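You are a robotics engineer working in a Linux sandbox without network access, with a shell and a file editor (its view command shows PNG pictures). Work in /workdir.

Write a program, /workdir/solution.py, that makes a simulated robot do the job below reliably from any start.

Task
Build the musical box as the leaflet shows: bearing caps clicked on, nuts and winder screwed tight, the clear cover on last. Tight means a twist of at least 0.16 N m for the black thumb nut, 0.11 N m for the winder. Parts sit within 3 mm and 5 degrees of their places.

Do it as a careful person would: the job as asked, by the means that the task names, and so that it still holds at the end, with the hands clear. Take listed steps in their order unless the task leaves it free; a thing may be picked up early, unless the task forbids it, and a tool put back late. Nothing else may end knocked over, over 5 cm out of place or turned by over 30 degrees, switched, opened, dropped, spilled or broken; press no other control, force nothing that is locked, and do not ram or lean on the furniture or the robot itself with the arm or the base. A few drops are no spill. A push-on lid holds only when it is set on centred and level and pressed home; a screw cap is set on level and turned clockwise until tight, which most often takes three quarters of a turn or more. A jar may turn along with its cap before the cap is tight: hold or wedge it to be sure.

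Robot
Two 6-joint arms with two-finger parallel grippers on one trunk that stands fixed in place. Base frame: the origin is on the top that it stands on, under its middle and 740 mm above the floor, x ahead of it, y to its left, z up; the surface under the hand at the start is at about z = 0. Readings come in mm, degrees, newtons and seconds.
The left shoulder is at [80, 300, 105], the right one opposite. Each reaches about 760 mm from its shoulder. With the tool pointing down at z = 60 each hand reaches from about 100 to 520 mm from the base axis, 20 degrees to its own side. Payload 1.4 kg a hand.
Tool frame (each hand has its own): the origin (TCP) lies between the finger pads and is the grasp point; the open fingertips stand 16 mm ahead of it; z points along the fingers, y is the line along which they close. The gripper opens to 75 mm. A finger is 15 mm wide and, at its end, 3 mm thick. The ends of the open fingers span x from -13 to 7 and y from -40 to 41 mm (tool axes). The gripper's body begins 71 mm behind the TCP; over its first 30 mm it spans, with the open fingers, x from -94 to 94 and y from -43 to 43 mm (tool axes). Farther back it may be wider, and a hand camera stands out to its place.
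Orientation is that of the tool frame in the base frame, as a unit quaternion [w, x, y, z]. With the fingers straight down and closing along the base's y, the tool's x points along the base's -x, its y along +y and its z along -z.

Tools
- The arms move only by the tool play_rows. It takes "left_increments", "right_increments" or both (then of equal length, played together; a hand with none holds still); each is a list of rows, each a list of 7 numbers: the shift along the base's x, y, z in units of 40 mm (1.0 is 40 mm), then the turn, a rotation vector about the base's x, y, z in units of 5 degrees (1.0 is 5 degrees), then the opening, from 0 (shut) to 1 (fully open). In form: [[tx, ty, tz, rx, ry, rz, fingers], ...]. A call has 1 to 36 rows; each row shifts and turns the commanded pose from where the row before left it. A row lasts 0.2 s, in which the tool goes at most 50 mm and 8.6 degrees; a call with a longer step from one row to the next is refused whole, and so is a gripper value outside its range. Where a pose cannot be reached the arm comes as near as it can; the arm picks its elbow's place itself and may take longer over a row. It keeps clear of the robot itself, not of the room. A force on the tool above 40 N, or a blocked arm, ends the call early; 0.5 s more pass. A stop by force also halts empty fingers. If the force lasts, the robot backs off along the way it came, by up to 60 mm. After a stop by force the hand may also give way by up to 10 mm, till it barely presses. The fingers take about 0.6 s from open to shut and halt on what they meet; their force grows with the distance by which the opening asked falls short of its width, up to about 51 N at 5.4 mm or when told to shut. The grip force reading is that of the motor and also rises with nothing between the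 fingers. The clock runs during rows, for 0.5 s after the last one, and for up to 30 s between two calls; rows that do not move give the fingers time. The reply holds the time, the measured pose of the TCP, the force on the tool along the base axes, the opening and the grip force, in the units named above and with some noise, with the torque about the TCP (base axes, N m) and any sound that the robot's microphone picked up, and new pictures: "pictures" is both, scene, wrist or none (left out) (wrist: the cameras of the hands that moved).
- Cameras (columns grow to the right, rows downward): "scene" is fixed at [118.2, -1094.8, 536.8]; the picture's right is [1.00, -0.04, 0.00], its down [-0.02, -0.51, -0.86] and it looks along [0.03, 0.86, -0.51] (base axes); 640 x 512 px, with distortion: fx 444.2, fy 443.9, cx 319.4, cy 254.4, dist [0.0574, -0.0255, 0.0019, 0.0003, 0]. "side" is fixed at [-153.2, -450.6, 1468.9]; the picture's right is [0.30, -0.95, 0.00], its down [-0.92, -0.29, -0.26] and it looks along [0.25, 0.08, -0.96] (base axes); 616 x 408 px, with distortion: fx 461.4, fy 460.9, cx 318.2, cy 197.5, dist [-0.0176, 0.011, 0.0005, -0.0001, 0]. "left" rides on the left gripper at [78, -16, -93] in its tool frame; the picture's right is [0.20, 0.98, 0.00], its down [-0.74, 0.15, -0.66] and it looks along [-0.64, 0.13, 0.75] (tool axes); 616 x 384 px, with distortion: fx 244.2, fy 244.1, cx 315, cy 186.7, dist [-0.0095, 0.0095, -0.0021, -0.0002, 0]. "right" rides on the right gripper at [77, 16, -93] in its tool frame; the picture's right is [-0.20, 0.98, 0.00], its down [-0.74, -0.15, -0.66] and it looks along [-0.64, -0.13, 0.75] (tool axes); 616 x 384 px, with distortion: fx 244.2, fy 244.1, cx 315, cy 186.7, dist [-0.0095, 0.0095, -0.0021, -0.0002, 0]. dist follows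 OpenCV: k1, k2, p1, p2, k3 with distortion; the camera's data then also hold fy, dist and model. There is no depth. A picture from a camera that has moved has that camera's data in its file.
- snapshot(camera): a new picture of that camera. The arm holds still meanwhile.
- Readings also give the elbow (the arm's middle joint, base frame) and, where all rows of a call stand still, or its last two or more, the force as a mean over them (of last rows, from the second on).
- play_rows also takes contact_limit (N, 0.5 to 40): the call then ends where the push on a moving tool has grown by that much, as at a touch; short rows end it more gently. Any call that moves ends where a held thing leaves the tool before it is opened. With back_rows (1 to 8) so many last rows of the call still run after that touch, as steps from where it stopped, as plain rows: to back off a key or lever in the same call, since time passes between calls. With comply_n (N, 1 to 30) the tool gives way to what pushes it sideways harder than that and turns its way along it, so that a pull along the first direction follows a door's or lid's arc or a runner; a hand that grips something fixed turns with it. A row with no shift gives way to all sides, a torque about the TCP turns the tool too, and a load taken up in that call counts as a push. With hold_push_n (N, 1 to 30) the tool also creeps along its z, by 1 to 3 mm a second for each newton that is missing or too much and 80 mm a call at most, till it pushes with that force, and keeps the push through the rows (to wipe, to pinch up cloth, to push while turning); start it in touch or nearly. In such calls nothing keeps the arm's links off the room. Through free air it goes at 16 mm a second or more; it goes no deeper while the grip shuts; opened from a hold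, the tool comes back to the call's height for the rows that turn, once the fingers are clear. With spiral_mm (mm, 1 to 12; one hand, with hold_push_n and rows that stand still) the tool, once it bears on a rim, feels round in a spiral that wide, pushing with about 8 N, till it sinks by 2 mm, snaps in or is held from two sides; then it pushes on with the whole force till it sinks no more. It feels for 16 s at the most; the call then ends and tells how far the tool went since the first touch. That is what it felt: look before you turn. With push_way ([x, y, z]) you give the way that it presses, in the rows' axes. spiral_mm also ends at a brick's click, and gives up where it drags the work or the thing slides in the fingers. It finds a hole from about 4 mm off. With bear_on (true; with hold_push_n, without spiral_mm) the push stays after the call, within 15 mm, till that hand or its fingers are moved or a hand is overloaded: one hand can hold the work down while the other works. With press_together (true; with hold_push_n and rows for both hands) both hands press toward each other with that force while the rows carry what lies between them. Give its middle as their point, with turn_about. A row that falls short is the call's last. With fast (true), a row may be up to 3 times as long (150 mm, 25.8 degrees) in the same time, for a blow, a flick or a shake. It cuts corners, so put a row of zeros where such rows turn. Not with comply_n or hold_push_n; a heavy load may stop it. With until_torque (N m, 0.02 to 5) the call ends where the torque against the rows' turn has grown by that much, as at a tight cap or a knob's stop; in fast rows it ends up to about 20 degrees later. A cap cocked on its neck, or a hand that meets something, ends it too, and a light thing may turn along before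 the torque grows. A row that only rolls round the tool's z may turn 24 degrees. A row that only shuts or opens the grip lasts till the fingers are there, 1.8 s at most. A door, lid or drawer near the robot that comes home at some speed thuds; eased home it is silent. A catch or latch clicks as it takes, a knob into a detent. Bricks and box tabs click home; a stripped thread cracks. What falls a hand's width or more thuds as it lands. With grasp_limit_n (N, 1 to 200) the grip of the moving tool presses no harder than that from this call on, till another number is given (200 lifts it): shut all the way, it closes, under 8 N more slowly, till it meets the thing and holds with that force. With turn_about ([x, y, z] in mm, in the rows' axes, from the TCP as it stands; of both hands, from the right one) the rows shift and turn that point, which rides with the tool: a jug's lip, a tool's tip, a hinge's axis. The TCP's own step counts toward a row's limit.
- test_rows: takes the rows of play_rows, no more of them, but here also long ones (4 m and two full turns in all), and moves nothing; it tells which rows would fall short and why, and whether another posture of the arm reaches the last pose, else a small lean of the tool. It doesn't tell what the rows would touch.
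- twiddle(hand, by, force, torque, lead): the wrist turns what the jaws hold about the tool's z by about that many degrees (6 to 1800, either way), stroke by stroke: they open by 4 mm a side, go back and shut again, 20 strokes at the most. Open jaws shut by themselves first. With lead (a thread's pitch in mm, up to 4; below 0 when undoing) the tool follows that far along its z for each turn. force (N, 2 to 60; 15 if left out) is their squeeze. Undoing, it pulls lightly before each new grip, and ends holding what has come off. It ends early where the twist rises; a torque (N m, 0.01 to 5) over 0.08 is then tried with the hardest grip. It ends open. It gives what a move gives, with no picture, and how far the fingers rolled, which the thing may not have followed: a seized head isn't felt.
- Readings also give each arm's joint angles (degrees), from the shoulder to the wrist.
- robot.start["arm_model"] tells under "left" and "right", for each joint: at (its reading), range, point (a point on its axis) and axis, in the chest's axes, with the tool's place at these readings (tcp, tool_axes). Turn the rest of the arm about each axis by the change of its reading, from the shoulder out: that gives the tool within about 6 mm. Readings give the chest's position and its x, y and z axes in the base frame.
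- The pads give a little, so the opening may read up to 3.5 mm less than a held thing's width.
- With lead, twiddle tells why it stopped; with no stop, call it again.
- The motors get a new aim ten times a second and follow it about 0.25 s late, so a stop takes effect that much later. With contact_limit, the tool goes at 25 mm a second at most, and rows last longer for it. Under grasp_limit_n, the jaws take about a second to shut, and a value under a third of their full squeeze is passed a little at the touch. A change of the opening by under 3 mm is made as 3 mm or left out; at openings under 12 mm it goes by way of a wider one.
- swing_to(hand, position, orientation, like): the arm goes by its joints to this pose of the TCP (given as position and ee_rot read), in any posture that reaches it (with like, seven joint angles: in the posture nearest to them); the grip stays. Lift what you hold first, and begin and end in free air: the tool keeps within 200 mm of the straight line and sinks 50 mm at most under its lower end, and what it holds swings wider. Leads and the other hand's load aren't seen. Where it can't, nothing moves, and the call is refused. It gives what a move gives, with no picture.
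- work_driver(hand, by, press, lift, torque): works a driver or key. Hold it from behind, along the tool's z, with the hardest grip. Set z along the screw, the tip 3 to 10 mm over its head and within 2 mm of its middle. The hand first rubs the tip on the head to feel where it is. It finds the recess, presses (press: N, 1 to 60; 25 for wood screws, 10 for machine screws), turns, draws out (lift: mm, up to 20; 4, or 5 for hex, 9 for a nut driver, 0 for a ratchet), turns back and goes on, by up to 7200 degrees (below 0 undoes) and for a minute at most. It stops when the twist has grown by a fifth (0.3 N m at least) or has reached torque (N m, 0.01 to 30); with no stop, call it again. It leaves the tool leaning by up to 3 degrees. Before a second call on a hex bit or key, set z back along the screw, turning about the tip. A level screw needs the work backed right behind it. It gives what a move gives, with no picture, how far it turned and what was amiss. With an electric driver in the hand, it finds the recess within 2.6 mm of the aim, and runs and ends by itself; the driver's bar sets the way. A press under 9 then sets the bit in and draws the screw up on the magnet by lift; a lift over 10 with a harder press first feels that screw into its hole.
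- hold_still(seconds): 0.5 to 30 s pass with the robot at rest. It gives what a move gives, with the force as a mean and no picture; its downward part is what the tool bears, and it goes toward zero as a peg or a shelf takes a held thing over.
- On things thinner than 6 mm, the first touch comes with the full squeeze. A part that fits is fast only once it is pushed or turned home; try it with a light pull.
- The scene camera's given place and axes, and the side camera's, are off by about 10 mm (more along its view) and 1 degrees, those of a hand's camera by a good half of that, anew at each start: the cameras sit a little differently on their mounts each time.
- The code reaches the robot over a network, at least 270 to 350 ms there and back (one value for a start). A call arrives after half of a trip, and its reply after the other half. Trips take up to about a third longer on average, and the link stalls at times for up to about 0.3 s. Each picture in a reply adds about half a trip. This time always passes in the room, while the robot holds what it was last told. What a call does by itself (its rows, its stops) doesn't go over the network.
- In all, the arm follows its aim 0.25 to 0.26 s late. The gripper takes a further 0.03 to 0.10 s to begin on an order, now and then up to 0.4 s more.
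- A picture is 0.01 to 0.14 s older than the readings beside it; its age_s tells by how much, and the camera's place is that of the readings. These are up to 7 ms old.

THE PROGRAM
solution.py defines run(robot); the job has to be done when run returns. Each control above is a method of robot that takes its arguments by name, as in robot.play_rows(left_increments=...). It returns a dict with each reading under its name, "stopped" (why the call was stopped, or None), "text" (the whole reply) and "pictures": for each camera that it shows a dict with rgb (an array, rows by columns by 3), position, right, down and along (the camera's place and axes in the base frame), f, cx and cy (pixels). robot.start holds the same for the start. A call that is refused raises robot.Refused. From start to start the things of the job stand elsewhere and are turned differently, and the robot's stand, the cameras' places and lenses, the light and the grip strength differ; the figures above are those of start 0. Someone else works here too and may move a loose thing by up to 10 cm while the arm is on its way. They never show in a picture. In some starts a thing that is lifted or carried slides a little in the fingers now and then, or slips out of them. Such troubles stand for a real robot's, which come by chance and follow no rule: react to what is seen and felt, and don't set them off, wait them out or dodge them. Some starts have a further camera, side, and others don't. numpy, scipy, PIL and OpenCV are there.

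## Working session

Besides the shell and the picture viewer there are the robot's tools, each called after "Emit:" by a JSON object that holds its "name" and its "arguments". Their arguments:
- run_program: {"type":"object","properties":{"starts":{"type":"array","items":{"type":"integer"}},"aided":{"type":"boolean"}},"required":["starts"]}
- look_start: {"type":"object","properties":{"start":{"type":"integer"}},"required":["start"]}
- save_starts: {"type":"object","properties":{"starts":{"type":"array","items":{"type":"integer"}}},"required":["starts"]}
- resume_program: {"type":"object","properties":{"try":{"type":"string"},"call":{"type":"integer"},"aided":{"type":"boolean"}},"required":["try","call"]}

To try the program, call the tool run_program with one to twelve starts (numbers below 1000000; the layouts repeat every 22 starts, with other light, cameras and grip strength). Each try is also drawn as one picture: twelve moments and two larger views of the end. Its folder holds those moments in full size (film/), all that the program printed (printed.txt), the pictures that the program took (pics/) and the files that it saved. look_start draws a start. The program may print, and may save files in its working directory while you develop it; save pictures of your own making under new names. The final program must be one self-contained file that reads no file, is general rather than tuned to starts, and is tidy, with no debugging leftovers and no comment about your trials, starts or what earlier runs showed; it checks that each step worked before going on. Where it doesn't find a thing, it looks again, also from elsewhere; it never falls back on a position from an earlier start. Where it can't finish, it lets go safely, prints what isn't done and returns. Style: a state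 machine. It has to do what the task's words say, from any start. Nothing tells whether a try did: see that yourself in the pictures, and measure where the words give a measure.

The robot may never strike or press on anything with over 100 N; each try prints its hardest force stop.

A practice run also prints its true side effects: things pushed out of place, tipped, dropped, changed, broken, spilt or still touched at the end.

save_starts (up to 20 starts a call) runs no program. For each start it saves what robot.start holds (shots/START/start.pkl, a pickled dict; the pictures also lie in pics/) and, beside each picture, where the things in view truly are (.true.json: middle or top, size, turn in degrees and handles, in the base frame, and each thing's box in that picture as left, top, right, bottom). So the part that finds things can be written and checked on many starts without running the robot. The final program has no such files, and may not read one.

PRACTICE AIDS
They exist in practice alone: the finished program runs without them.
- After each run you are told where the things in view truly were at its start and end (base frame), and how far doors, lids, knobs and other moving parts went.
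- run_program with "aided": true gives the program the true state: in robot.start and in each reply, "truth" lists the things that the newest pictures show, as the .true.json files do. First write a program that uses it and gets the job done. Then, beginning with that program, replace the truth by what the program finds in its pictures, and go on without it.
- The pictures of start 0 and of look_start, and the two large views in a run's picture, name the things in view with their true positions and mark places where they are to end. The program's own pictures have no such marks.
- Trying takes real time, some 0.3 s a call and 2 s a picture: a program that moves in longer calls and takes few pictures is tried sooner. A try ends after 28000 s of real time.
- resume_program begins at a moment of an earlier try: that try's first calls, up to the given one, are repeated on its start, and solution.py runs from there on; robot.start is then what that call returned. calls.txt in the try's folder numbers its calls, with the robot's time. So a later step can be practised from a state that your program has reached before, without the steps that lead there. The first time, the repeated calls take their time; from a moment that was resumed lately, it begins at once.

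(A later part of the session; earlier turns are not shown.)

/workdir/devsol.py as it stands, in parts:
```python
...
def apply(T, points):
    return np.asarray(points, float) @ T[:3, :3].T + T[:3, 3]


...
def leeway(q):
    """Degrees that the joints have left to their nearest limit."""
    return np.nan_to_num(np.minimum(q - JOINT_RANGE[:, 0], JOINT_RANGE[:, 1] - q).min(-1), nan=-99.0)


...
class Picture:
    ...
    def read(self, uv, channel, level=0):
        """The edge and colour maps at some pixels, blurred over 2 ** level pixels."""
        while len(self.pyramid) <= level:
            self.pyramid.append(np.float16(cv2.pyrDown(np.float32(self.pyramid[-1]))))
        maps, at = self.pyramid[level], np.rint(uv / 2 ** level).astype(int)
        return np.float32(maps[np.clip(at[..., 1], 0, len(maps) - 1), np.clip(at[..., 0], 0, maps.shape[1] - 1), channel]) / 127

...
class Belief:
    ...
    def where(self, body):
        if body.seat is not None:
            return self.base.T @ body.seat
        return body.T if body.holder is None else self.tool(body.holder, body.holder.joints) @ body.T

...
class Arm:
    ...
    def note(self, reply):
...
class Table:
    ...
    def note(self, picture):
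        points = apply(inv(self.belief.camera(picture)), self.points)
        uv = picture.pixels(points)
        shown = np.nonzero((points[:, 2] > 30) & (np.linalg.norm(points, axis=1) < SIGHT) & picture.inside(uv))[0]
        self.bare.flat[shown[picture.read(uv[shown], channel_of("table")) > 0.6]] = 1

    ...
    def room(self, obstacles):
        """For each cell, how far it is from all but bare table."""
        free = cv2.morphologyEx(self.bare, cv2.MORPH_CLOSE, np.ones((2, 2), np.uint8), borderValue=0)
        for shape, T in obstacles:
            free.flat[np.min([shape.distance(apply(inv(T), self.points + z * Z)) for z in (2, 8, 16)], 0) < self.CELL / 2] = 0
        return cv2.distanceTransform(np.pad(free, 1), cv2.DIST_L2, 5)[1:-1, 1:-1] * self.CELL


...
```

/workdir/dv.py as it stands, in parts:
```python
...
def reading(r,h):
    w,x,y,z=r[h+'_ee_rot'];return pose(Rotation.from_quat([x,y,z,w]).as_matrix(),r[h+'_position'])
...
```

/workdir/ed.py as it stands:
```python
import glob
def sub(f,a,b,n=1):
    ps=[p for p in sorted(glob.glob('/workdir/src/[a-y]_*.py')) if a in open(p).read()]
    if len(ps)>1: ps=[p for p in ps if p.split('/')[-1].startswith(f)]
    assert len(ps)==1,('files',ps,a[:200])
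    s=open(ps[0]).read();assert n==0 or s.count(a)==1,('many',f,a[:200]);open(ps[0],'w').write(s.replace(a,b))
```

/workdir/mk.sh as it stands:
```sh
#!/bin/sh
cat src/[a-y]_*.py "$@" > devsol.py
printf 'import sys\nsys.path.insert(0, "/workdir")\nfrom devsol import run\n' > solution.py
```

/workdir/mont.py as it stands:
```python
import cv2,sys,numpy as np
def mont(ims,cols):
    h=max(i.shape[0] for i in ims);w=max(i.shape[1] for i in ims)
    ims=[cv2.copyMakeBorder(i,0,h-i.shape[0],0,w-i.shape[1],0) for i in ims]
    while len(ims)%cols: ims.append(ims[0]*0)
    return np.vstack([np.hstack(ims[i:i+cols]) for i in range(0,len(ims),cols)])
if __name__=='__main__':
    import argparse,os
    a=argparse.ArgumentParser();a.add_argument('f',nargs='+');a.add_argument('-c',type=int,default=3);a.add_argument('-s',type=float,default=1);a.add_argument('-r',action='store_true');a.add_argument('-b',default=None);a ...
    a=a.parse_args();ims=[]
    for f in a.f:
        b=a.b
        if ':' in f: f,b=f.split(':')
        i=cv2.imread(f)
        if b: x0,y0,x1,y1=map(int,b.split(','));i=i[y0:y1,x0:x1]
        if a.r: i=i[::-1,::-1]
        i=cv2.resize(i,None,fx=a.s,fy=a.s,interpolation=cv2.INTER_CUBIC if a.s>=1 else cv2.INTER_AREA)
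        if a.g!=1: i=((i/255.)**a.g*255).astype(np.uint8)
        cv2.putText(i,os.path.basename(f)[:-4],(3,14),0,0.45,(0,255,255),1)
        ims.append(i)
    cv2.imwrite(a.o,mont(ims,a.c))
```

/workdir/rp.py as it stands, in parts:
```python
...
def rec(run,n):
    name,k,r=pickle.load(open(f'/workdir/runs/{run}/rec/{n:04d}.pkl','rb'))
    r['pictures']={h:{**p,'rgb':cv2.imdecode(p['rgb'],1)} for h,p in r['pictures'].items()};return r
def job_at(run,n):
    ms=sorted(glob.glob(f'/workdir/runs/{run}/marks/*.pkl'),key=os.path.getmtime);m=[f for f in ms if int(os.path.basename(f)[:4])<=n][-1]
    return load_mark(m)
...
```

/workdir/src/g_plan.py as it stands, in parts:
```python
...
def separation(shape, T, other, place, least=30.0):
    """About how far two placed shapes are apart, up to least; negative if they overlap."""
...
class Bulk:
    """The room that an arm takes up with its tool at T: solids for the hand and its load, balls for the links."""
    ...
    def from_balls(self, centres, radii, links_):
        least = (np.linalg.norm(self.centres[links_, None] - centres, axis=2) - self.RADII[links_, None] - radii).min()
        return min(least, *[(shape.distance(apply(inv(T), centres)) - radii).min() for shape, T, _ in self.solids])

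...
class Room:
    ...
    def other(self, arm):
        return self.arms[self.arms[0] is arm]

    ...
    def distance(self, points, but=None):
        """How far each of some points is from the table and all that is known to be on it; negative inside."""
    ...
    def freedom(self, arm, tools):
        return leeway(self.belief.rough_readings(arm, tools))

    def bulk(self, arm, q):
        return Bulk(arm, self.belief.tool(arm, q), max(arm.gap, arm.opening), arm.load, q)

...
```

```bash
cd /workdir && cat > t1.py <<'E'
exec(open('rp.py').read())
for run,n in (('020_start23',42),('020_start45',40),('020_start67',36),('020_start23',64),('020_start45',61)):
    job=job_at(run,n)
    while not os.path.exists(f'runs/{run}/rec/{n:04d}.pkl'): n+=1
    r=rec(run,n)
    for a in job.arms:a.note(r)
    for a in job.arms:
        if a.at(PARKED): continue
        b=Bulk(a,a.reading,a.gap,None,a.joints)
        print(run,n,a.name,a.joints,a.reading[:3,3],'z',a.reading[:3,2],'x',a.reading[:3,0])
        for nm,(sh,T) in zip(('pole','rfoot','lfoot'),job.room.trunk):
            d=sh.distance(apply(inv(T),b.centres))-b.RADII
            print('  ',nm,'balls',d.round(0),'solids',[round(separation(s,S,sh,T,60)) for s,S,_ in b.solids])
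        o=job.room.other(a);print('   other',b.from_balls(job.room.bulk(o,o.joints).centres,b.RADII,slice(None)))
E
python t1.py
```

```text
020_start23 42 left [ 75.15  49.37  55.61  46.71  51.51 -53.62] [ 129.6 -257.5   60.2] z [-0.51 -0.52 -0.69] x [ 0.54  0.44 -0.72]
   pole balls [171. 171. 139. 222. 159. 152. 153. 145. 125. 117. 122. 140. 130. 114. 120. 140. 160. 180. 199.] solids [60, 60, 60, 60]
   rfoot balls [ 55.  96. 108. 128. 131. 157. 158. 160. 200. 211. 241. 281. 305. 330. 354. 378. 402. 426. 448.] solids [18, 12, 47, 60]
   lfoot balls [370. 350. 309. 402. 335. 311. 262. 213. 210. 170. 162. 156. 135. 113.  92.  70.  49.  27.  -3.] solids [60, 60, 60, 60]
   other 12.904571533203125
020_start45 40 left [ 70.72  65.63  28.33  77.36  61.51 100.45] [ 130.  -255.    61.1] z [-0.41 -0.28 -0.87] x [-0.78 -0.39  0.49]
   pole balls [191. 204. 165. 256. 202. 190. 158. 126. 111. 103.  94.  96.  96.  99. 113. 133. 156. 178. 200.] solids [60, 60, 60, 60]
   rfoot balls [ 73. 109. 121. 110. 113. 142. 133. 153. 166. 161. 208. 253. 281. 309. 338. 366. 394. 423. 449.] solids [21, 18, 51, 60]
   lfoot balls [358. 350. 305. 407. 347. 334. 288. 241. 194. 158. 149. 147. 117.  87.  60.  47.  33.  20.  -3.] solids [60, 60, 60, 60]
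   other 9.744522094726562
020_start67 36 left [ 73.51  47.48  56.87  49.37  52.92 -48.39] [ 142.7 -239.5   65. ] z [-0.48 -0.51 -0.72] x [ 0.46  0.55 -0.7 ]
   pole balls [169. 173. 139. 221. 165. 161. 161. 153. 134. 126. 131. 148. 135. 119. 124. 143. 162. 181. 200.] solids [60, 60, 60, 60]
   rfoot balls [ 62. 104. 124. 135. 140. 166. 166. 171. 210. 218. 248. 288. 311. 334. 358. 381. 404. 428. 449.] solids [34, 30, 60, 60]
   lfoot balls [358. 338. 297. 391. 324. 302. 253. 217. 215. 168. 168. 162. 140. 118.  95.  73.  51.  28.  -3.] solids [60, 60, 60, 60]
   other 23.458877563476562
020_start23 64 left [ 70.25  63.16  35.46  72.7   61.22 100.52] [ 133.2 -252.5   51.6] z [-0.41 -0.29 -0.87] x [-0.77 -0.39  0.5 ]
   pole balls [191. 205. 165. 257. 202. 190. 152. 126. 113. 109. 104. 105.  98. 105. 115. 135. 157. 179. 200.] solids [60, 60, 60, 60]
   rfoot balls [ 70. 114. 111. 114. 117. 132. 130. 157. 168. 166. 213. 257. 285. 313. 340. 368. 396. 423. 449.] solids [16, 22, 48, 56]
   lfoot balls [355. 346. 301. 404. 343. 331. 284. 236. 189. 164. 157. 143. 114.  84.  66.  51.  36.  21.  -3.] solids [60, 60, 60, 60]
   other 15.6754150390625
020_start45 61 right [ 42.94   9.5  128.7   75.7   91.3   -3.74] [ 138.7 -235.8   48.1] z [-0.39 -0.4  -0.83] x [-0.56 -0.61  0.56]
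   pole balls [163. 173. 171. 195. 181. 182. 168. 174. 188. 217. 245. 229. 210. 199. 201. 203. 205. 206. 204.] solids [60, 60, 60, 60]
   rfoot balls [ 65. 101.  96. 130. 134. 158. 136. 165. 193. 222. 250. 234. 201. 169. 136. 104.  71.  39.  -3.] solids [15, 37, 50, 60]
   lfoot balls [316. 302. 339. 277. 290. 269. 297. 326. 354. 382. 411. 430. 434. 438. 442. 445. 449. 453. 452.] solids [60, 60, 60, 60]
   other 300.19146728515625
```

```bash
cd /workdir && cat > t1.py <<'E'
from ed import sub
sub('g','''            free, behind_pole = np.minimum(leeway(q), room.freedom(arm, high) + 2), np.maximum(0, q[:, 0] - 95)
            costs[usable] = np.where(free > 6, 30 / np.maximum(free, 1) + 6 * (1 + low[:, 2, 2]) + behind_pole / 4, np.inf)
''','''            free, from_other = np.minimum(leeway(q), room.freedom(arm, high) + 2), np.linalg.norm((low - room.other(arm).foot)[:, :2, 3], axis=1)
            cramped = np.maximum(0, q[:, 0] - 95) / 4 + np.maximum(0, 140 - from_other) / 3
            costs[usable] = np.where(free > 6, 30 / np.maximum(free, 1) + 6 * (1 + low[:, 2, 2]) + cramped, np.inf)
''')
E
PYTHONPATH=/workdir python t1.py && echo '{}' > dev.json && ./mk.sh devhook.py && cat mock2.py | head -60; (nohup python mock2.py 1 cylinder comb bar barrel cover > m2.log 2>&1 &)
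```

```text
# kinematic mock: catches plain errors and checks the clearance along all ways
import sys,os,pickle,numpy as np
os.chdir('/workdir');sys.path.insert(0,'/workdir');os.environ['MODS']='abc'
exec(open('hz.py').read());_tp,_tb=true_parts,true_base
from devsol import *
DEV['mock']=1
class Mock:
    Refused=RuntimeError
    def __init__(m,s):
        m.start=pickle.load(open(f'/workdir/shots/{s}/start.pkl','rb'));m.r=dict(m.start);m.T={};m.turned=0;m.worst={}
        for h in('left','right'):
            w,x,y,z=m.r[h+'_ee_rot'];m.T[h]=pose(Rotation.from_quat([x,y,z,w]).as_matrix(),m.r[h+'_position'])
    def test_rows(m,**k): m.tests=getattr(m,'tests',0)+1;return dict(text='fine')
    def play_rows(m,**k):
        r=m.r=dict(m.r);r['stopped']=None;r['pictures']={};r['text']='';job=DEV['job'];st=DEV['state']
        for h in('left','right'):
            arm=job.arms[h=='left'];rows=k.get(h+'_increments',());assert len(rows)<=36
            for row in rows:
                f=3 if k.get('fast') else 1
                assert np.linalg.norm(row[:3])<=1.25*f and np.linalg.norm(row[3:6])*5<=8.6*f and 0<=row[6]<=1,row
                T=pose(spin(np.array(row[3:6])*5)@m.T[h][:3,:3],m.T[h][:3,3]+np.array(row[:3])*40);r['t']+=.2
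                if 'contact_limit' in k and row[2]<0:
                    b=Bulk(arm,T,arm.gap,arm.load);hit=b.height()<-.3
                    if st in('insert','press') and arm.load: hit=(T@arm.load.T)[2,3]<job.step.seat[2,3]+(5 if job.step.thread else -.5)
                    if hit:
                        r['stopped']='force'
                        if k['contact_limit']>10: r['text']='heard: snap'
                        break
                if 'until_torque' in k:
                    if m.turned>900: r['stopped']='torque';break
                    m.turned+=abs(row[5])*5
                if st!='screw': m.turned=0
                m.T[h]=T;w=0
                if st in('grasp','set_down','insert','plan','recover'): w=arm.grasp.width if arm.load else job.leg.grip.width
                if st=='screw': w=KINDS[job.step.name].grips[0].width
                if st=='hand_over': w=arm.grasp.width if arm.load else job.leg.grip.width
                r[h+'_finger_gap']=max(w,row[6]*75) if row[6]==0 else row[6]*75
                r[h+'_position']=T[:3,3].round(2).tolist();r[h+'_ee_rot']=np.roll(Rotation.from_matrix(T[:3,:3]).as_quat(),1)
                q=joints_for(T,arm.side);assert leeway(q)>-.5,(st,q)
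                if len(rows)>4 and not k.keys()&{'contact_limit','until_torque','fast'} and job.belief.base.T is not None:
                    o=job.room.other(arm);c=Bulk(arm,T,arm.gap,arm.load).clearance(job.room.obstacles(),job.room.bulk(o,o.joints))
                    if c<2: m.worst[DEV['calls']+1]=min(m.worst.get(DEV['calls']+1,9),round(c))
        r['t']+=.9;return r
_way=Room.way
def way(self,arm,goal):
    try: return _way(self,arm,goal)
    except Setback:
        o=self.other(arm)
        for q in(arm.joints,goal):
            b=self.bulk(arm,q);print('  q',q,'h %.0f'%b.height(),'self %.0f'%b.clearance([]),'other %.0f'%b.clearance([],self.bulk(o,o.joints)),[(i,round(c)) for i,x in enumerate(self.obstacles()) for c in[b.from_shape(*x,25)] if c<20])
        raise
Room.way=way
def survey(job):
    B=job.belief;Z6=np.zeros((6,6));DEV['job']=job;DEV['state']='survey';B.put(B.base,_tb(s),Z6);B.put(job.leaflet,B.base.T@shift(248,-200),Z6);job.leaflet.shape=LEAFLET_WALL;job.room.fixtures.append((NEIGHBOURS,B.base.T.copy()))
    tp=_tp(s)
    for k,T in tp: B.put(next(b for b in job.parts if b.name==k and b.T is None),T,Z6)
    d=dict(tp);B.put(job.comb_rest,d['comb']@shift(20,0,-14),Z6)
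    if d['cylinder'][2,3]>19.5: B.put(job.cylinder_rest,flat(*d['cylinder'][:2,3],0,bearing(d['cylinder'][:,0])),Z6)
    TB=job.eyes.table;p=TB.points;TB.bare.flat[(p[:,0]>-30)&(p[:,0]<500)&(p[:,1]>B.base.T[1,3]-490)&(p[:,1]<150)]=1
    for sh,T in job.room.obstacles(): TB.bare.flat[sh.distance(apply(inv(T),p+4*Z))<8]=0
```

Emit:
{"name": "run_program", "arguments": {"starts": [22,32,34]}}

```text
start 22: the program ran to its end; ended at 193 s after 65 calls; force stops 0; side effects: none; picture: runs/021_start22/film.png
truly, at the start (base frame, mm): pinned cylinder middle [12.0, -473.0, 15.0], turned -144.0 degrees; steel comb middle [375.0, -400.0, 17.0], turned -90.0 degrees; copper clamp bar middle [436.0, -400.0, 16.0], turned -90.0 degrees; spring barrel middle [143.0, -504.0, 11.0], turned 92.0 degrees; governor wheel middle [359.0, -519.0, 9.0], turned 63.0 degrees; air brake middle [383.0, -308.0, 12.0], turned -179.0 degrees; clear cover middle [442.0, -123.0, 50.0], turned -89.0 degrees; bearing cap middle [300.0, -350.0, 5.0], turned -164.0 degrees; bearing cap middle [303.0, -402.0, 5.0], turned 122.0 degrees; black thumb nut middle [74.0, -601.0, 7.0], turned 31.0 degrees; black thumb nut middle [477.0, -471.0, 7.0], turned 171.0 degrees; winder middle [391.0, -599.0, 6.0], turned -48.0 degrees; front strip middle [403.0, 310.0, 12.0], turned -90.0 degrees; fall board middle [447.0, 310.0, 15.0], turned -90.0 degrees; black piano key middle [358.0, 285.0, 15.0], turned -180.0 degrees; black piano key middle [316.0, 285.0, 15.0], turned -180.0 degrees
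truly, at the end (base frame, mm): pinned cylinder middle [103.0, -418.0, 16.0], turned -178.0 degrees; steel comb middle [375.0, -400.0, 17.0], turned -90.0 degrees; copper clamp bar middle [436.0, -400.0, 16.0], turned -90.0 degrees; spring barrel middle [143.0, -504.0, 11.0], turned 92.0 degrees; governor wheel middle [359.0, -519.0, 9.0], turned 63.0 degrees; air brake middle [383.0, -308.0, 12.0], turned -179.0 degrees; clear cover middle [442.0, -123.0, 50.0], turned -89.0 degrees; bearing cap middle [300.0, -350.0, 5.0], turned -164.0 degrees; bearing cap middle [303.0, -402.0, 5.0], turned 122.0 degrees; black thumb nut middle [74.0, -601.0, 7.0], turned 31.0 degrees; black thumb nut middle [477.0, -471.0, 7.0], turned 171.0 degrees; winder middle [391.0, -599.0, 6.0], turned -48.0 degrees; cylinder rest middle [220.0, -400.0, 7.0], turned -90.0 degrees; comb rest middle [395.0, -400.0, 7.0], turned -90.0 degrees; musical box base middle [275.0, -160.0, 37.0], turned -90.0 degrees
setback at call 28 grasp cylinder it is not where it was
setback at call 51 search cylinder no free way for the arm
setback at call 52 search cylinder the arm fell short
setback at call 53 search cylinder the arm fell short
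setback at call 54 search cylinder the arm fell short
setback at call 55 search cylinder the arm fell short
setback at call 56 search cylinder the arm fell short
setback at call 57 search cylinder the arm fell short
setback at call 58 search cylinder the arm fell short
setback at call 59 search cylinder the arm fell short
setback at call 60 search cylinder the arm fell short
setback at call 61 search cylinder the arm fell short
setback at call 62 search cylinder the arm fell short
setback at call 63 search cylinder the arm fell short
setback at call 64 search cylinder the arm fell short
While the left arm got clear: the arm fell short.
Not done: cylinder, cap, cap, comb, bar, nut, nut, barrel, winder, brake, wheel, cover. Stopped at the cylinder: the arm fell short.

start 32: the program ran to its end; ended at 1055 s after 410 calls; force stops 0; side effects: none; picture: runs/021_start32/film.png
truly, at the start (base frame, mm): pinned cylinder middle [88.0, -112.0, 20.0], turned -88.0 degrees; steel comb middle [375.0, -150.0, 17.0], turned -90.0 degrees; copper clamp bar middle [436.0, -150.0, 16.0], turned -90.0 degrees; spring barrel middle [247.0, -197.0, 11.0], turned -47.0 degrees; governor wheel middle [397.0, -313.0, 9.0], turned -94.0 degrees; air brake middle [229.0, -85.0, 12.0], turned -150.0 degrees; clear cover middle [437.0, 92.0, 50.0], turned -89.0 degrees; bearing cap middle [160.0, -75.0, 5.0], turned -69.0 degrees; bearing cap middle [305.0, -295.0, 5.0], turned -65.0 degrees; black thumb nut middle [438.0, -67.0, 7.0], turned -155.0 degrees; black thumb nut middle [368.0, -370.0, 7.0], turned 76.0 degrees; winder middle [249.0, -270.0, 6.0], turned -49.0 degrees; key block middle [412.0, 388.0, 29.0], turned -90.0 degrees; comb rest middle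 [395.0, -150.0, 7.0], turned -90.0 degrees; key block middle [255.0, 388.0, 29.0], turned -90.0 degrees; black piano key middle [358.0, 535.0, 15.0], turned -180.0 degrees
truly, at the end (base frame, mm): pinned cylinder middle [297.0, 87.0, 58.0], turned -90.0 degrees; steel comb middle [253.0, 85.0, 56.0], turned -89.0 degrees; copper clamp bar middle [238.0, 84.0, 63.0], turned -90.0 degrees; spring barrel middle [250.0, 180.0, 45.0], turned -19.0 degrees; governor wheel middle [297.0, -2.0, 43.0], turned -48.0 degrees; air brake middle [253.0, -1.0, 49.0], turned -90.0 degrees; clear cover middle [275.0, 90.0, 74.0], turned -90.0 degrees; bearing cap middle [296.0, 152.0, 64.0], turned 90.0 degrees; bearing cap middle [297.0, 23.0, 64.0], turned -90.0 degrees; black thumb nut middle [238.0, 117.0, 71.0], turned 9.0 degrees; black thumb nut middle [239.0, 53.0, 71.0], turned -43.0 degrees; winder middle [250.0, 180.0, 71.0], turned -156.0 degrees; black piano key middle [190.0, 535.0, 15.0], turned -180.0 degrees; black piano key middle [232.0, 535.0, 15.0], turned -180.0 degrees; key block middle [255.0, 388.0, 29.0], turned -90.0 degrees; black piano key middle [274.0, 535.0, 15.0], turned -180.0 degrees
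setback at call 99 set_down cap it is not where it was
setback at call 286 grasp winder it slipped out of the fingers
setback at call 376 grasp wheel it is not where it was
The musical box is built.

start 34: the program ran to its end; ended at 889 s after 273 calls; force stops 0; side effects: none; picture: runs/021_start34/film.png
truly, at the start (base frame, mm): pinned cylinder middle [216.0, -91.0, 20.0], turned -85.0 degrees; steel comb middle [421.0, -87.0, 17.0], turned -77.0 degrees; copper clamp bar middle [480.0, -73.0, 16.0], turned -77.0 degrees; spring barrel middle [108.0, -46.0, 11.0], turned 178.0 degrees; governor wheel middle [369.0, -187.0, 9.0], turned -28.0 degrees; air brake middle [96.0, -146.0, 12.0], turned -178.0 degrees; clear cover middle [442.0, 155.0, 50.0], turned -91.0 degrees; bearing cap middle [314.0, -105.0, 5.0], turned -178.0 degrees; bearing cap middle [320.0, -33.0, 5.0], turned 29.0 degrees; black thumb nut middle [349.0, -267.0, 7.0], turned 43.0 degrees; black thumb nut middle [416.0, -311.0, 7.0], turned -64.0 degrees; winder middle [161.0, -293.0, 6.0], turned -132.0 degrees; key block middle [412.0, 438.0, 29.0], turned -90.0 degrees; key block middle [255.0, 438.0, 29.0], turned -90.0 degrees; musical box base middle [275.0, 140.0, 37.0], turned -90.0 degrees; comb rest middle [440.0, -83.0, 7.0], turned -77.0 degrees
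truly, at the end (base frame, mm): pinned cylinder middle [297.0, 136.0, 58.0], turned -90.0 degrees; steel comb middle [254.0, 134.0, 61.0], turned -90.0 degrees; copper clamp bar middle [480.0, -73.0, 16.0], turned -77.0 degrees; spring barrel middle [108.0, -46.0, 11.0], turned 178.0 degrees; governor wheel middle [369.0, -187.0, 9.0], turned -28.0 degrees; air brake middle [96.0, -146.0, 12.0], turned -178.0 degrees; clear cover middle [442.0, 155.0, 50.0], turned -91.0 degrees; bearing cap middle [297.0, 202.0, 64.0], turned 90.0 degrees; bearing cap middle [297.0, 73.0, 64.0], turned -89.0 degrees; black thumb nut middle [349.0, -267.0, 7.0], turned 43.0 degrees; black thumb nut middle [416.0, -311.0, 7.0], turned -64.0 degrees; winder middle [161.0, -293.0, 6.0], turned -132.0 degrees; key block middle [255.0, 438.0, 29.0], turned -90.0 degrees; black piano key middle [190.0, 585.0, 15.0], turned -180.0 degrees; black piano key middle [232.0, 585.0, 15.0], turned -180.0 degrees; black piano key middle [274.0, 585.0, 15.0], turned -180.0 degrees
setback at call 180 verify comb it does not sit in its place
setback at call 180 plan comb no hand can pick it up
setback at call 189 grasp comb the fingers met something on their way down
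setback at call 195 plan comb no hand can pick it up
setback at call 203 plan comb no hand can pick it up
setback at call 208 plan comb no hand can pick it up
setback at call 213 plan comb no hand can pick it up
setback at call 218 plan comb no hand can pick it up
setback at call 243 verify comb it does not sit in its place
setback at call 243 plan comb no hand can pick it up
setback at call 248 plan comb no hand can pick it up
setback at call 253 plan comb no hand can pick it up
setback at call 258 plan comb no hand can pick it up
setback at call 266 grasp comb the fingers met something on their way down
setback at call 272 plan comb no hand can pick it up
Not done: comb, bar, nut, nut, barrel, winder, brake, wheel, cover. Stopped at the comb: no hand can pick it up.
```

```bash
cd /workdir; cat m2.log | cut -c1-200 | tail -40; sed -n '/== GRASP cylinder/,$p' runs/021_start22/log.txt | cut -c1-300 | head -90
```

```text
== GRASP cylinder  [call 24, setbacks 0, cpu 57, rss 253]
#25 t102 l n20 [-31.1 643.8  37.8   0.2  15.9  85.7]  -> p [175.7, 466.2, 171.2] F [0.3, -0.6, 0.3] M [0.03, 0.01, -0.03] gap 0.0 39.1  
#28 t107 r n15 [-179.   -28.8 -112.7   13.1  -13.8  -92.7] pictu=wrist -> p [-3.9, -491.4, 57.3] F [0.5, -0.9, 0.3] M [0.01, 0.0, 0.0] gap 42.1 0.1  
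    meas cylinder sup 0.16 share 0.72 surp 2.4 [0.   0.83 0.8 ] [ 3.68 -4.94  1.11  0.08 -0.78  6.41]
!! SETBACK it is not where it was @ watch < take < grasp
== RECOVER cylinder  [call 28, setbacks 1, cpu 59, rss 253]
#29 t110 r n5 [ 1.   0.9 30.2 -0.  -0.   0. ]  -> p [-2.1, -491.4, 86.0] F [0.1, 0.6, -1.0] M [0.02, -0.02, -0.05] gap 42.1 0.1  
== LOCATE cylinder  [call 29, setbacks 1, cpu 59, rss 253]
== SEARCH cylinder  [call 29, setbacks 1, cpu 59, rss 253]
#31 t113 r n7 [ 12.4  27.2  53.9 -15.   12.5  43.1] pictu=wrist -> p [10.1, -465.5, 139.7] F [0.6, 0.0, 0.3] M [-0.04, -0.01, 0.03] gap 42.1 0.1  
    meas nut sup 0.84 share 0.68 surp 0.5 [0.71 1.   1.  ] [ 0.87 -0.23  0.54 -0.01 -0.02 -0.89]
    meas barrel sup 0.77 share 0.88 surp 1.3 [0.81 1.   1.  ] [-0.17  0.67  1.53 -0.18  0.02 -1.09]
#33 t117 r n13 [ 13.4 -26.9   2.5   0.1  -3.8 -89.9] pictu=wrist -> p [23.7, -492.6, 142.6] F [-0.3, 0.1, -0.1] M [-0.05, -0.03, 0.02] gap 42.1 0.1  
    meas nut sup 0.00 share 0.00 surp 0.0 [0. 0. 0.] [0. 0. 0. 0. 0. 0.]
    meas barrel sup 0.00 share 0.00 surp 0.0 [0. 0. 0.] [0. 0. 0. 0. 0. 0.]
    spot [  -1.69 -308.91   78.  ] 2 pics 0.2 s
#34 t123 r n18 [151.   28.8  27.4   3.4   1.5 139.7]  -> p [174.1, -463.2, 169.7] F [0.0, -0.5, -0.4] M [-0.05, 0.0, 0.0] gap 42.1 0.0  
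#36 t141 l n32 [-210.9 -667.2  -18.2  -25.8  -40.  -182.4] pictu=wrist -> p [-37.6, -202.9, 150.9] F [1.8, 1.5, -0.5] M [0.0, 0.01, 0.02] gap 0.0 39.1  
    spot [   5.31 -309.91   71.  ] 3 pics 0.0 s
#37 t142 l n2 [ 9.2  0.6 -5.  -0.1  0.  -0.1] pictu=wrist -> p [-27.7, -201.6, 143.6] F [0.8, -0.7, 0.9] M [0.01, -0.03, 0.02] gap 0.0 38.7  
    spot [  24.31 -334.91   80.  ] 4 pics 0.0 s
#38 test 5 left hand would fall short: row 1 (row 1: the arm would meet the other arm; short by 15.0 mm and 5.0 degrees; another posture of the arm reaches the last pose)
#42 t147 l n8 [-31.9 -57.   13.3   1.6   4.5  29.6] pictu=wrist -> p [-59.9, -257.7, 160.2] F [-0.1, 1.1, -0.7] M [-0.03, 0.0, -0.02] gap 0.0 39.2  
    spot [  25.31 -333.91   79.  ] 5 pics 0.0 s
    SEEK False 8 guesses 4 s
        0.00 False [  63.25 -413.32   85.88] up [0.38 0.18 0.91]
        0.00 False [  62.15 -383.86   95.  ] up [0.32 0.26 0.91]
        0.00 False [  80.24 -404.4   100.61] up [ 0.12 -0.04  0.99]
        0.00 False [  94.2  -405.65   98.07] up [ 0.14 -0.05  0.99]
    spot [ -11.69 -278.91   48.  ] 2 pics 0.2 s
#46 t157 l n8 [28.6 37.8 37.   2.6  3.8 29.9] pictu=wrist -> p [-29.6, -220.5, 195.4] F [-0.7, 0.5, -0.2] M [0.01, 0.0, -0.01] gap 0.0 39.6  
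    spot [  -6.69 -295.91   69.  ] 3 pics 0.0 s
#47 test 16 left hand would fall short: row 16 (row 16: the arm would meet the other arm; short by 6.0 mm and 2.0 degrees; no clear posture reaches the last pose from here; it does with the tool turned by [-2.0, 
#48 test 26 left hand would fall short: row 26 (row 26: the arm would meet the other arm; short by 4.0 mm and 0.0 degrees; no clear posture reaches the last pose from here; it does with the tool turned by [-2.0, 
#49 test 16 left hand would fall short: row 16 (row 16: the arm would meet the other arm; short by 8.0 mm and 1.0 degrees; no clear posture reaches the last pose from here; it does with the tool turned by [-2.0, 
#50 test 15 left hand would fall short: row 15 (row 15: the arm would meet the other arm; short by 8.0 mm and 1.0 degrees; no clear posture reaches the last pose from here; it does with the tool turned by [-2.0, 
#51 test 22 left hand would fall short: row 22 (row 22: the arm would meet the other arm; short by 4.0 mm and 0.0 degrees; no clear posture reaches the last pose from here; it does with the tool turned by [-2.0, 
!! SETBACK no free way for the arm @ way < move < travel < look_at < look_again < look_closely < search
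== RECOVER cylinder  [call 51, setbacks 2, cpu 80, rss 253]
== LOCATE cylinder  [call 51, setbacks 2, cpu 80, rss 253]
== SEARCH cylinder  [call 51, setbacks 2, cpu 80, rss 253]
#52 t164 l n28 [204.3 684.3 -25.4  15.3   6.5 128.5]  -> p [-2.2, -212.4, 202.2] F [-0.2, -1.6, 1.0] M [0.0, 0.02, 0.03] gap 0.0 39.2  left hand out of reach, approached as far as the arm can: row 1 (row 1: the arm would meet the other arm; short by 15.0 mm and 1.0 degrees)
!! SETBACK the arm fell short @ play < follow < move < park < travel < look_at < look_again < search
== RECOVER cylinder  [call 52, setbacks 3, cpu 81, rss 253]
== LOCATE cylinder  [call 52, setbacks 3, cpu 81, rss 253]
== SEARCH cylinder  [call 52, setbacks 3, cpu 81, rss 253]
#53 t166 l n28 [176.9 676.2 -32.2  14.3   7.9 128.5]  -> p [-2.1, -212.3, 201.9] F [-0.5, -1.9, -0.4] M [0.04, -0.01, -0.01] gap 0.0 39.3  left hand out of reach, approached as far as the arm can: row 1 (row 1: the arm would meet the other arm; short by 45.0 mm and 3.0 degrees)
!! SETBACK the arm fell short @ play < follow < move < park < sweep < search
== RECOVER cylinder  [call 53, setbacks 4, cpu 82, rss 253]
== LOCATE cylinder  [call 53, setbacks 4, cpu 82, rss 253]
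== SEARCH cylinder  [call 53, setbacks 4, cpu 82, rss 253]
#54 t168 l n28 [176.8 676.1 -31.9  14.1   7.9 128.4]  -> p [-2.1, -212.3, 202.0] F [-0.6, -0.1, 1.0] M [-0.03, 0.0, -0.01] gap 0.0 39.8  left hand out of reach, approached as far as the arm can: row 1 (row 1: the arm would meet the other arm; short by 45.0 mm and 2.0 degrees)
!! SETBACK the arm fell short @ play < follow < move < park < travel < look_at < look_again < search
== RECOVER cylinder  [call 54, setbacks 5, cpu 83, rss 253]
== LOCATE cylinder  [call 54, setbacks 5, cpu 83, rss 253]
== SEARCH cylinder  [call 54, setbacks 5, cpu 83, rss 253]
#55 t170 l n28 [176.8 676.1 -32.   14.1   7.9 128.4]  -> p [-2.1, -212.3, 202.0] F [0.2, -0.2, -0.3] M [0.01, -0.03, 0.02] gap 0.0 39.6  left hand out of reach, approached as far as the arm can: row 1 (row 1: the arm would meet the other arm; short by 44.0 mm and 2.0 degrees)
!! SETBACK the arm fell short @ play < follow < move < park < travel < look_at < look_again < search
== RECOVER cylinder  [call 55, setbacks 6, cpu 85, rss 253]
== LOCATE cylinder  [call 55, setbacks 6, cpu 85, rss 253]
== SEARCH cylinder  [call 55, setbacks 6, cpu 85, rss 253]
#56 t173 l n28 [176.8 676.1 -32.   14.1   7.9 128.4]  -> p [-2.1, -212.2, 202.0] F [0.3, -1.0, 0.4] M [0.01, 0.0, -0.03] gap 0.0 39.6  left hand out of reach, approached as far as the arm can: row 1 (row 1: the arm would meet the other arm; short by 43.0 mm and 2.0 degrees)
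!! SETBACK the arm fell short @ play < follow < move < park < sweep < search
== RECOVER cylinder  [call 56, setbacks 7, cpu 86, rss 253]
== LOCATE cylinder  [call 56, setbacks 7, cpu 86, rss 253]
== SEARCH cylinder  [call 56, setbacks 7, cpu 86, rss 253]
#57 t175 l n28 [176.8 676.  -32.   14.1   7.9 128.4]  -> p [-2.1, -212.2, 202.1] F [-0.5, -0.1, 0.0] M [0.0, -0.02, 0.01] gap 0.0 39.8  left hand out of reach, approached as far as the arm can: row 1 (row 1: the arm would meet the other arm; short by 43.0 mm and 2.0 degrees)
!! SETBACK the arm fell short @ play < follow < move < park < travel < look_at < look_again < search
== RECOVER cylinder  [call 57, setbacks 8, cpu 87, rss 253]
== LOCATE cylinder  [call 57, setbacks 8, cpu 87, rss 253]
== SEARCH cylinder  [call 57, setbacks 8, cpu 87, rss 253]
#58 t177 l n28 [176.8 676.  -32.1  14.1   7.9 128.4]  -> p [-2.1, -212.2, 202.1] F [-0.3, 0.2, 0.4] M [0.04, -0.01, 0.01] gap 0.0 39.2  left hand out of reach, approached as far as the arm can: row 1 (row 1: the arm would meet the other arm; short by 45.0 mm and 2.0 degrees)
!! SETBACK the arm fell short @ play < follow < move < park < travel < look_at < look_again < search
== RECOVER cylinder  [call 58, setbacks 9, cpu 88, rss 253]
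== LOCATE cylinder  [call 58, setbacks 9, cpu 88, rss 253]
== SEARCH cylinder  [call 58, setbacks 9, cpu 88, rss 253]
#59 t179 l n28 [176.8 676.  -32.1  14.1   7.9 128.4]  -> p [-2.1, -212.2, 202.2] F [0.4, 0.0, 0.5] M [0.0, -0.01, -0.02] gap 0.0 39.4  left hand out of reach, approached as far as the arm can: row 1 (row 1: the arm would meet the other arm; short by 43.0 mm and 2.0 degrees)
!! SETBACK the arm fell short @ play < follow < move < park < sweep < search
== RECOVER cylinder  [call 59, setbacks 10, cpu 89, rss 253]
== LOCATE cylinder  [call 59, setbacks 10, cpu 89, rss 253]
== SEARCH cylinder  [call 59, setbacks 10, cpu 89, rss 253]
#60 t182 l n28 [176.8 676.  -32.2  14.3   7.9 128.5]  -> p [-2.1, -212.2, 202.2] F [0.2, -1.5, -1.0] M [-0.01, -0.01, 0.01] gap 0.0 39.5  left hand out of reach, approached as far as the arm can: row 1 (row 1: the arm would meet the other arm; short by 45.0 mm and 3.0 degrees)
!! SETBACK the arm fell short @ play < follow < move < park < travel < look_at < look_again < search
== RECOVER cylinder  [call 60, setbacks 11, cpu 91, rss 253]
== LOCATE cylinder  [call 60, setbacks 11, cpu 91, rss 253]
== SEARCH cylinder  [call 60, setbacks 11, cpu 91, rss 253]
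#61 t184 l n28 [176.8 676.  -32.2  14.3   7.9 128.5]  -> p [-2.1, -212.2, 202.3] F [-0.2, -0.8, 0.4] M [0.01, -0.05, -0.01] gap 0.0 39.6  left hand out of reach, approached as far as the arm can: row 1 (row 1: the arm would meet the other arm; short by 44.0 mm and 3.0 degrees)
!! SETBACK the arm fell short @ play < follow < move < park < travel < look_at < look_again < search
== RECOVER cylinder  [call 61, setbacks 12, cpu 92, rss 253]
== LOCATE cylinder  [call 61, setbacks 12, cpu 92, rss 253]
```

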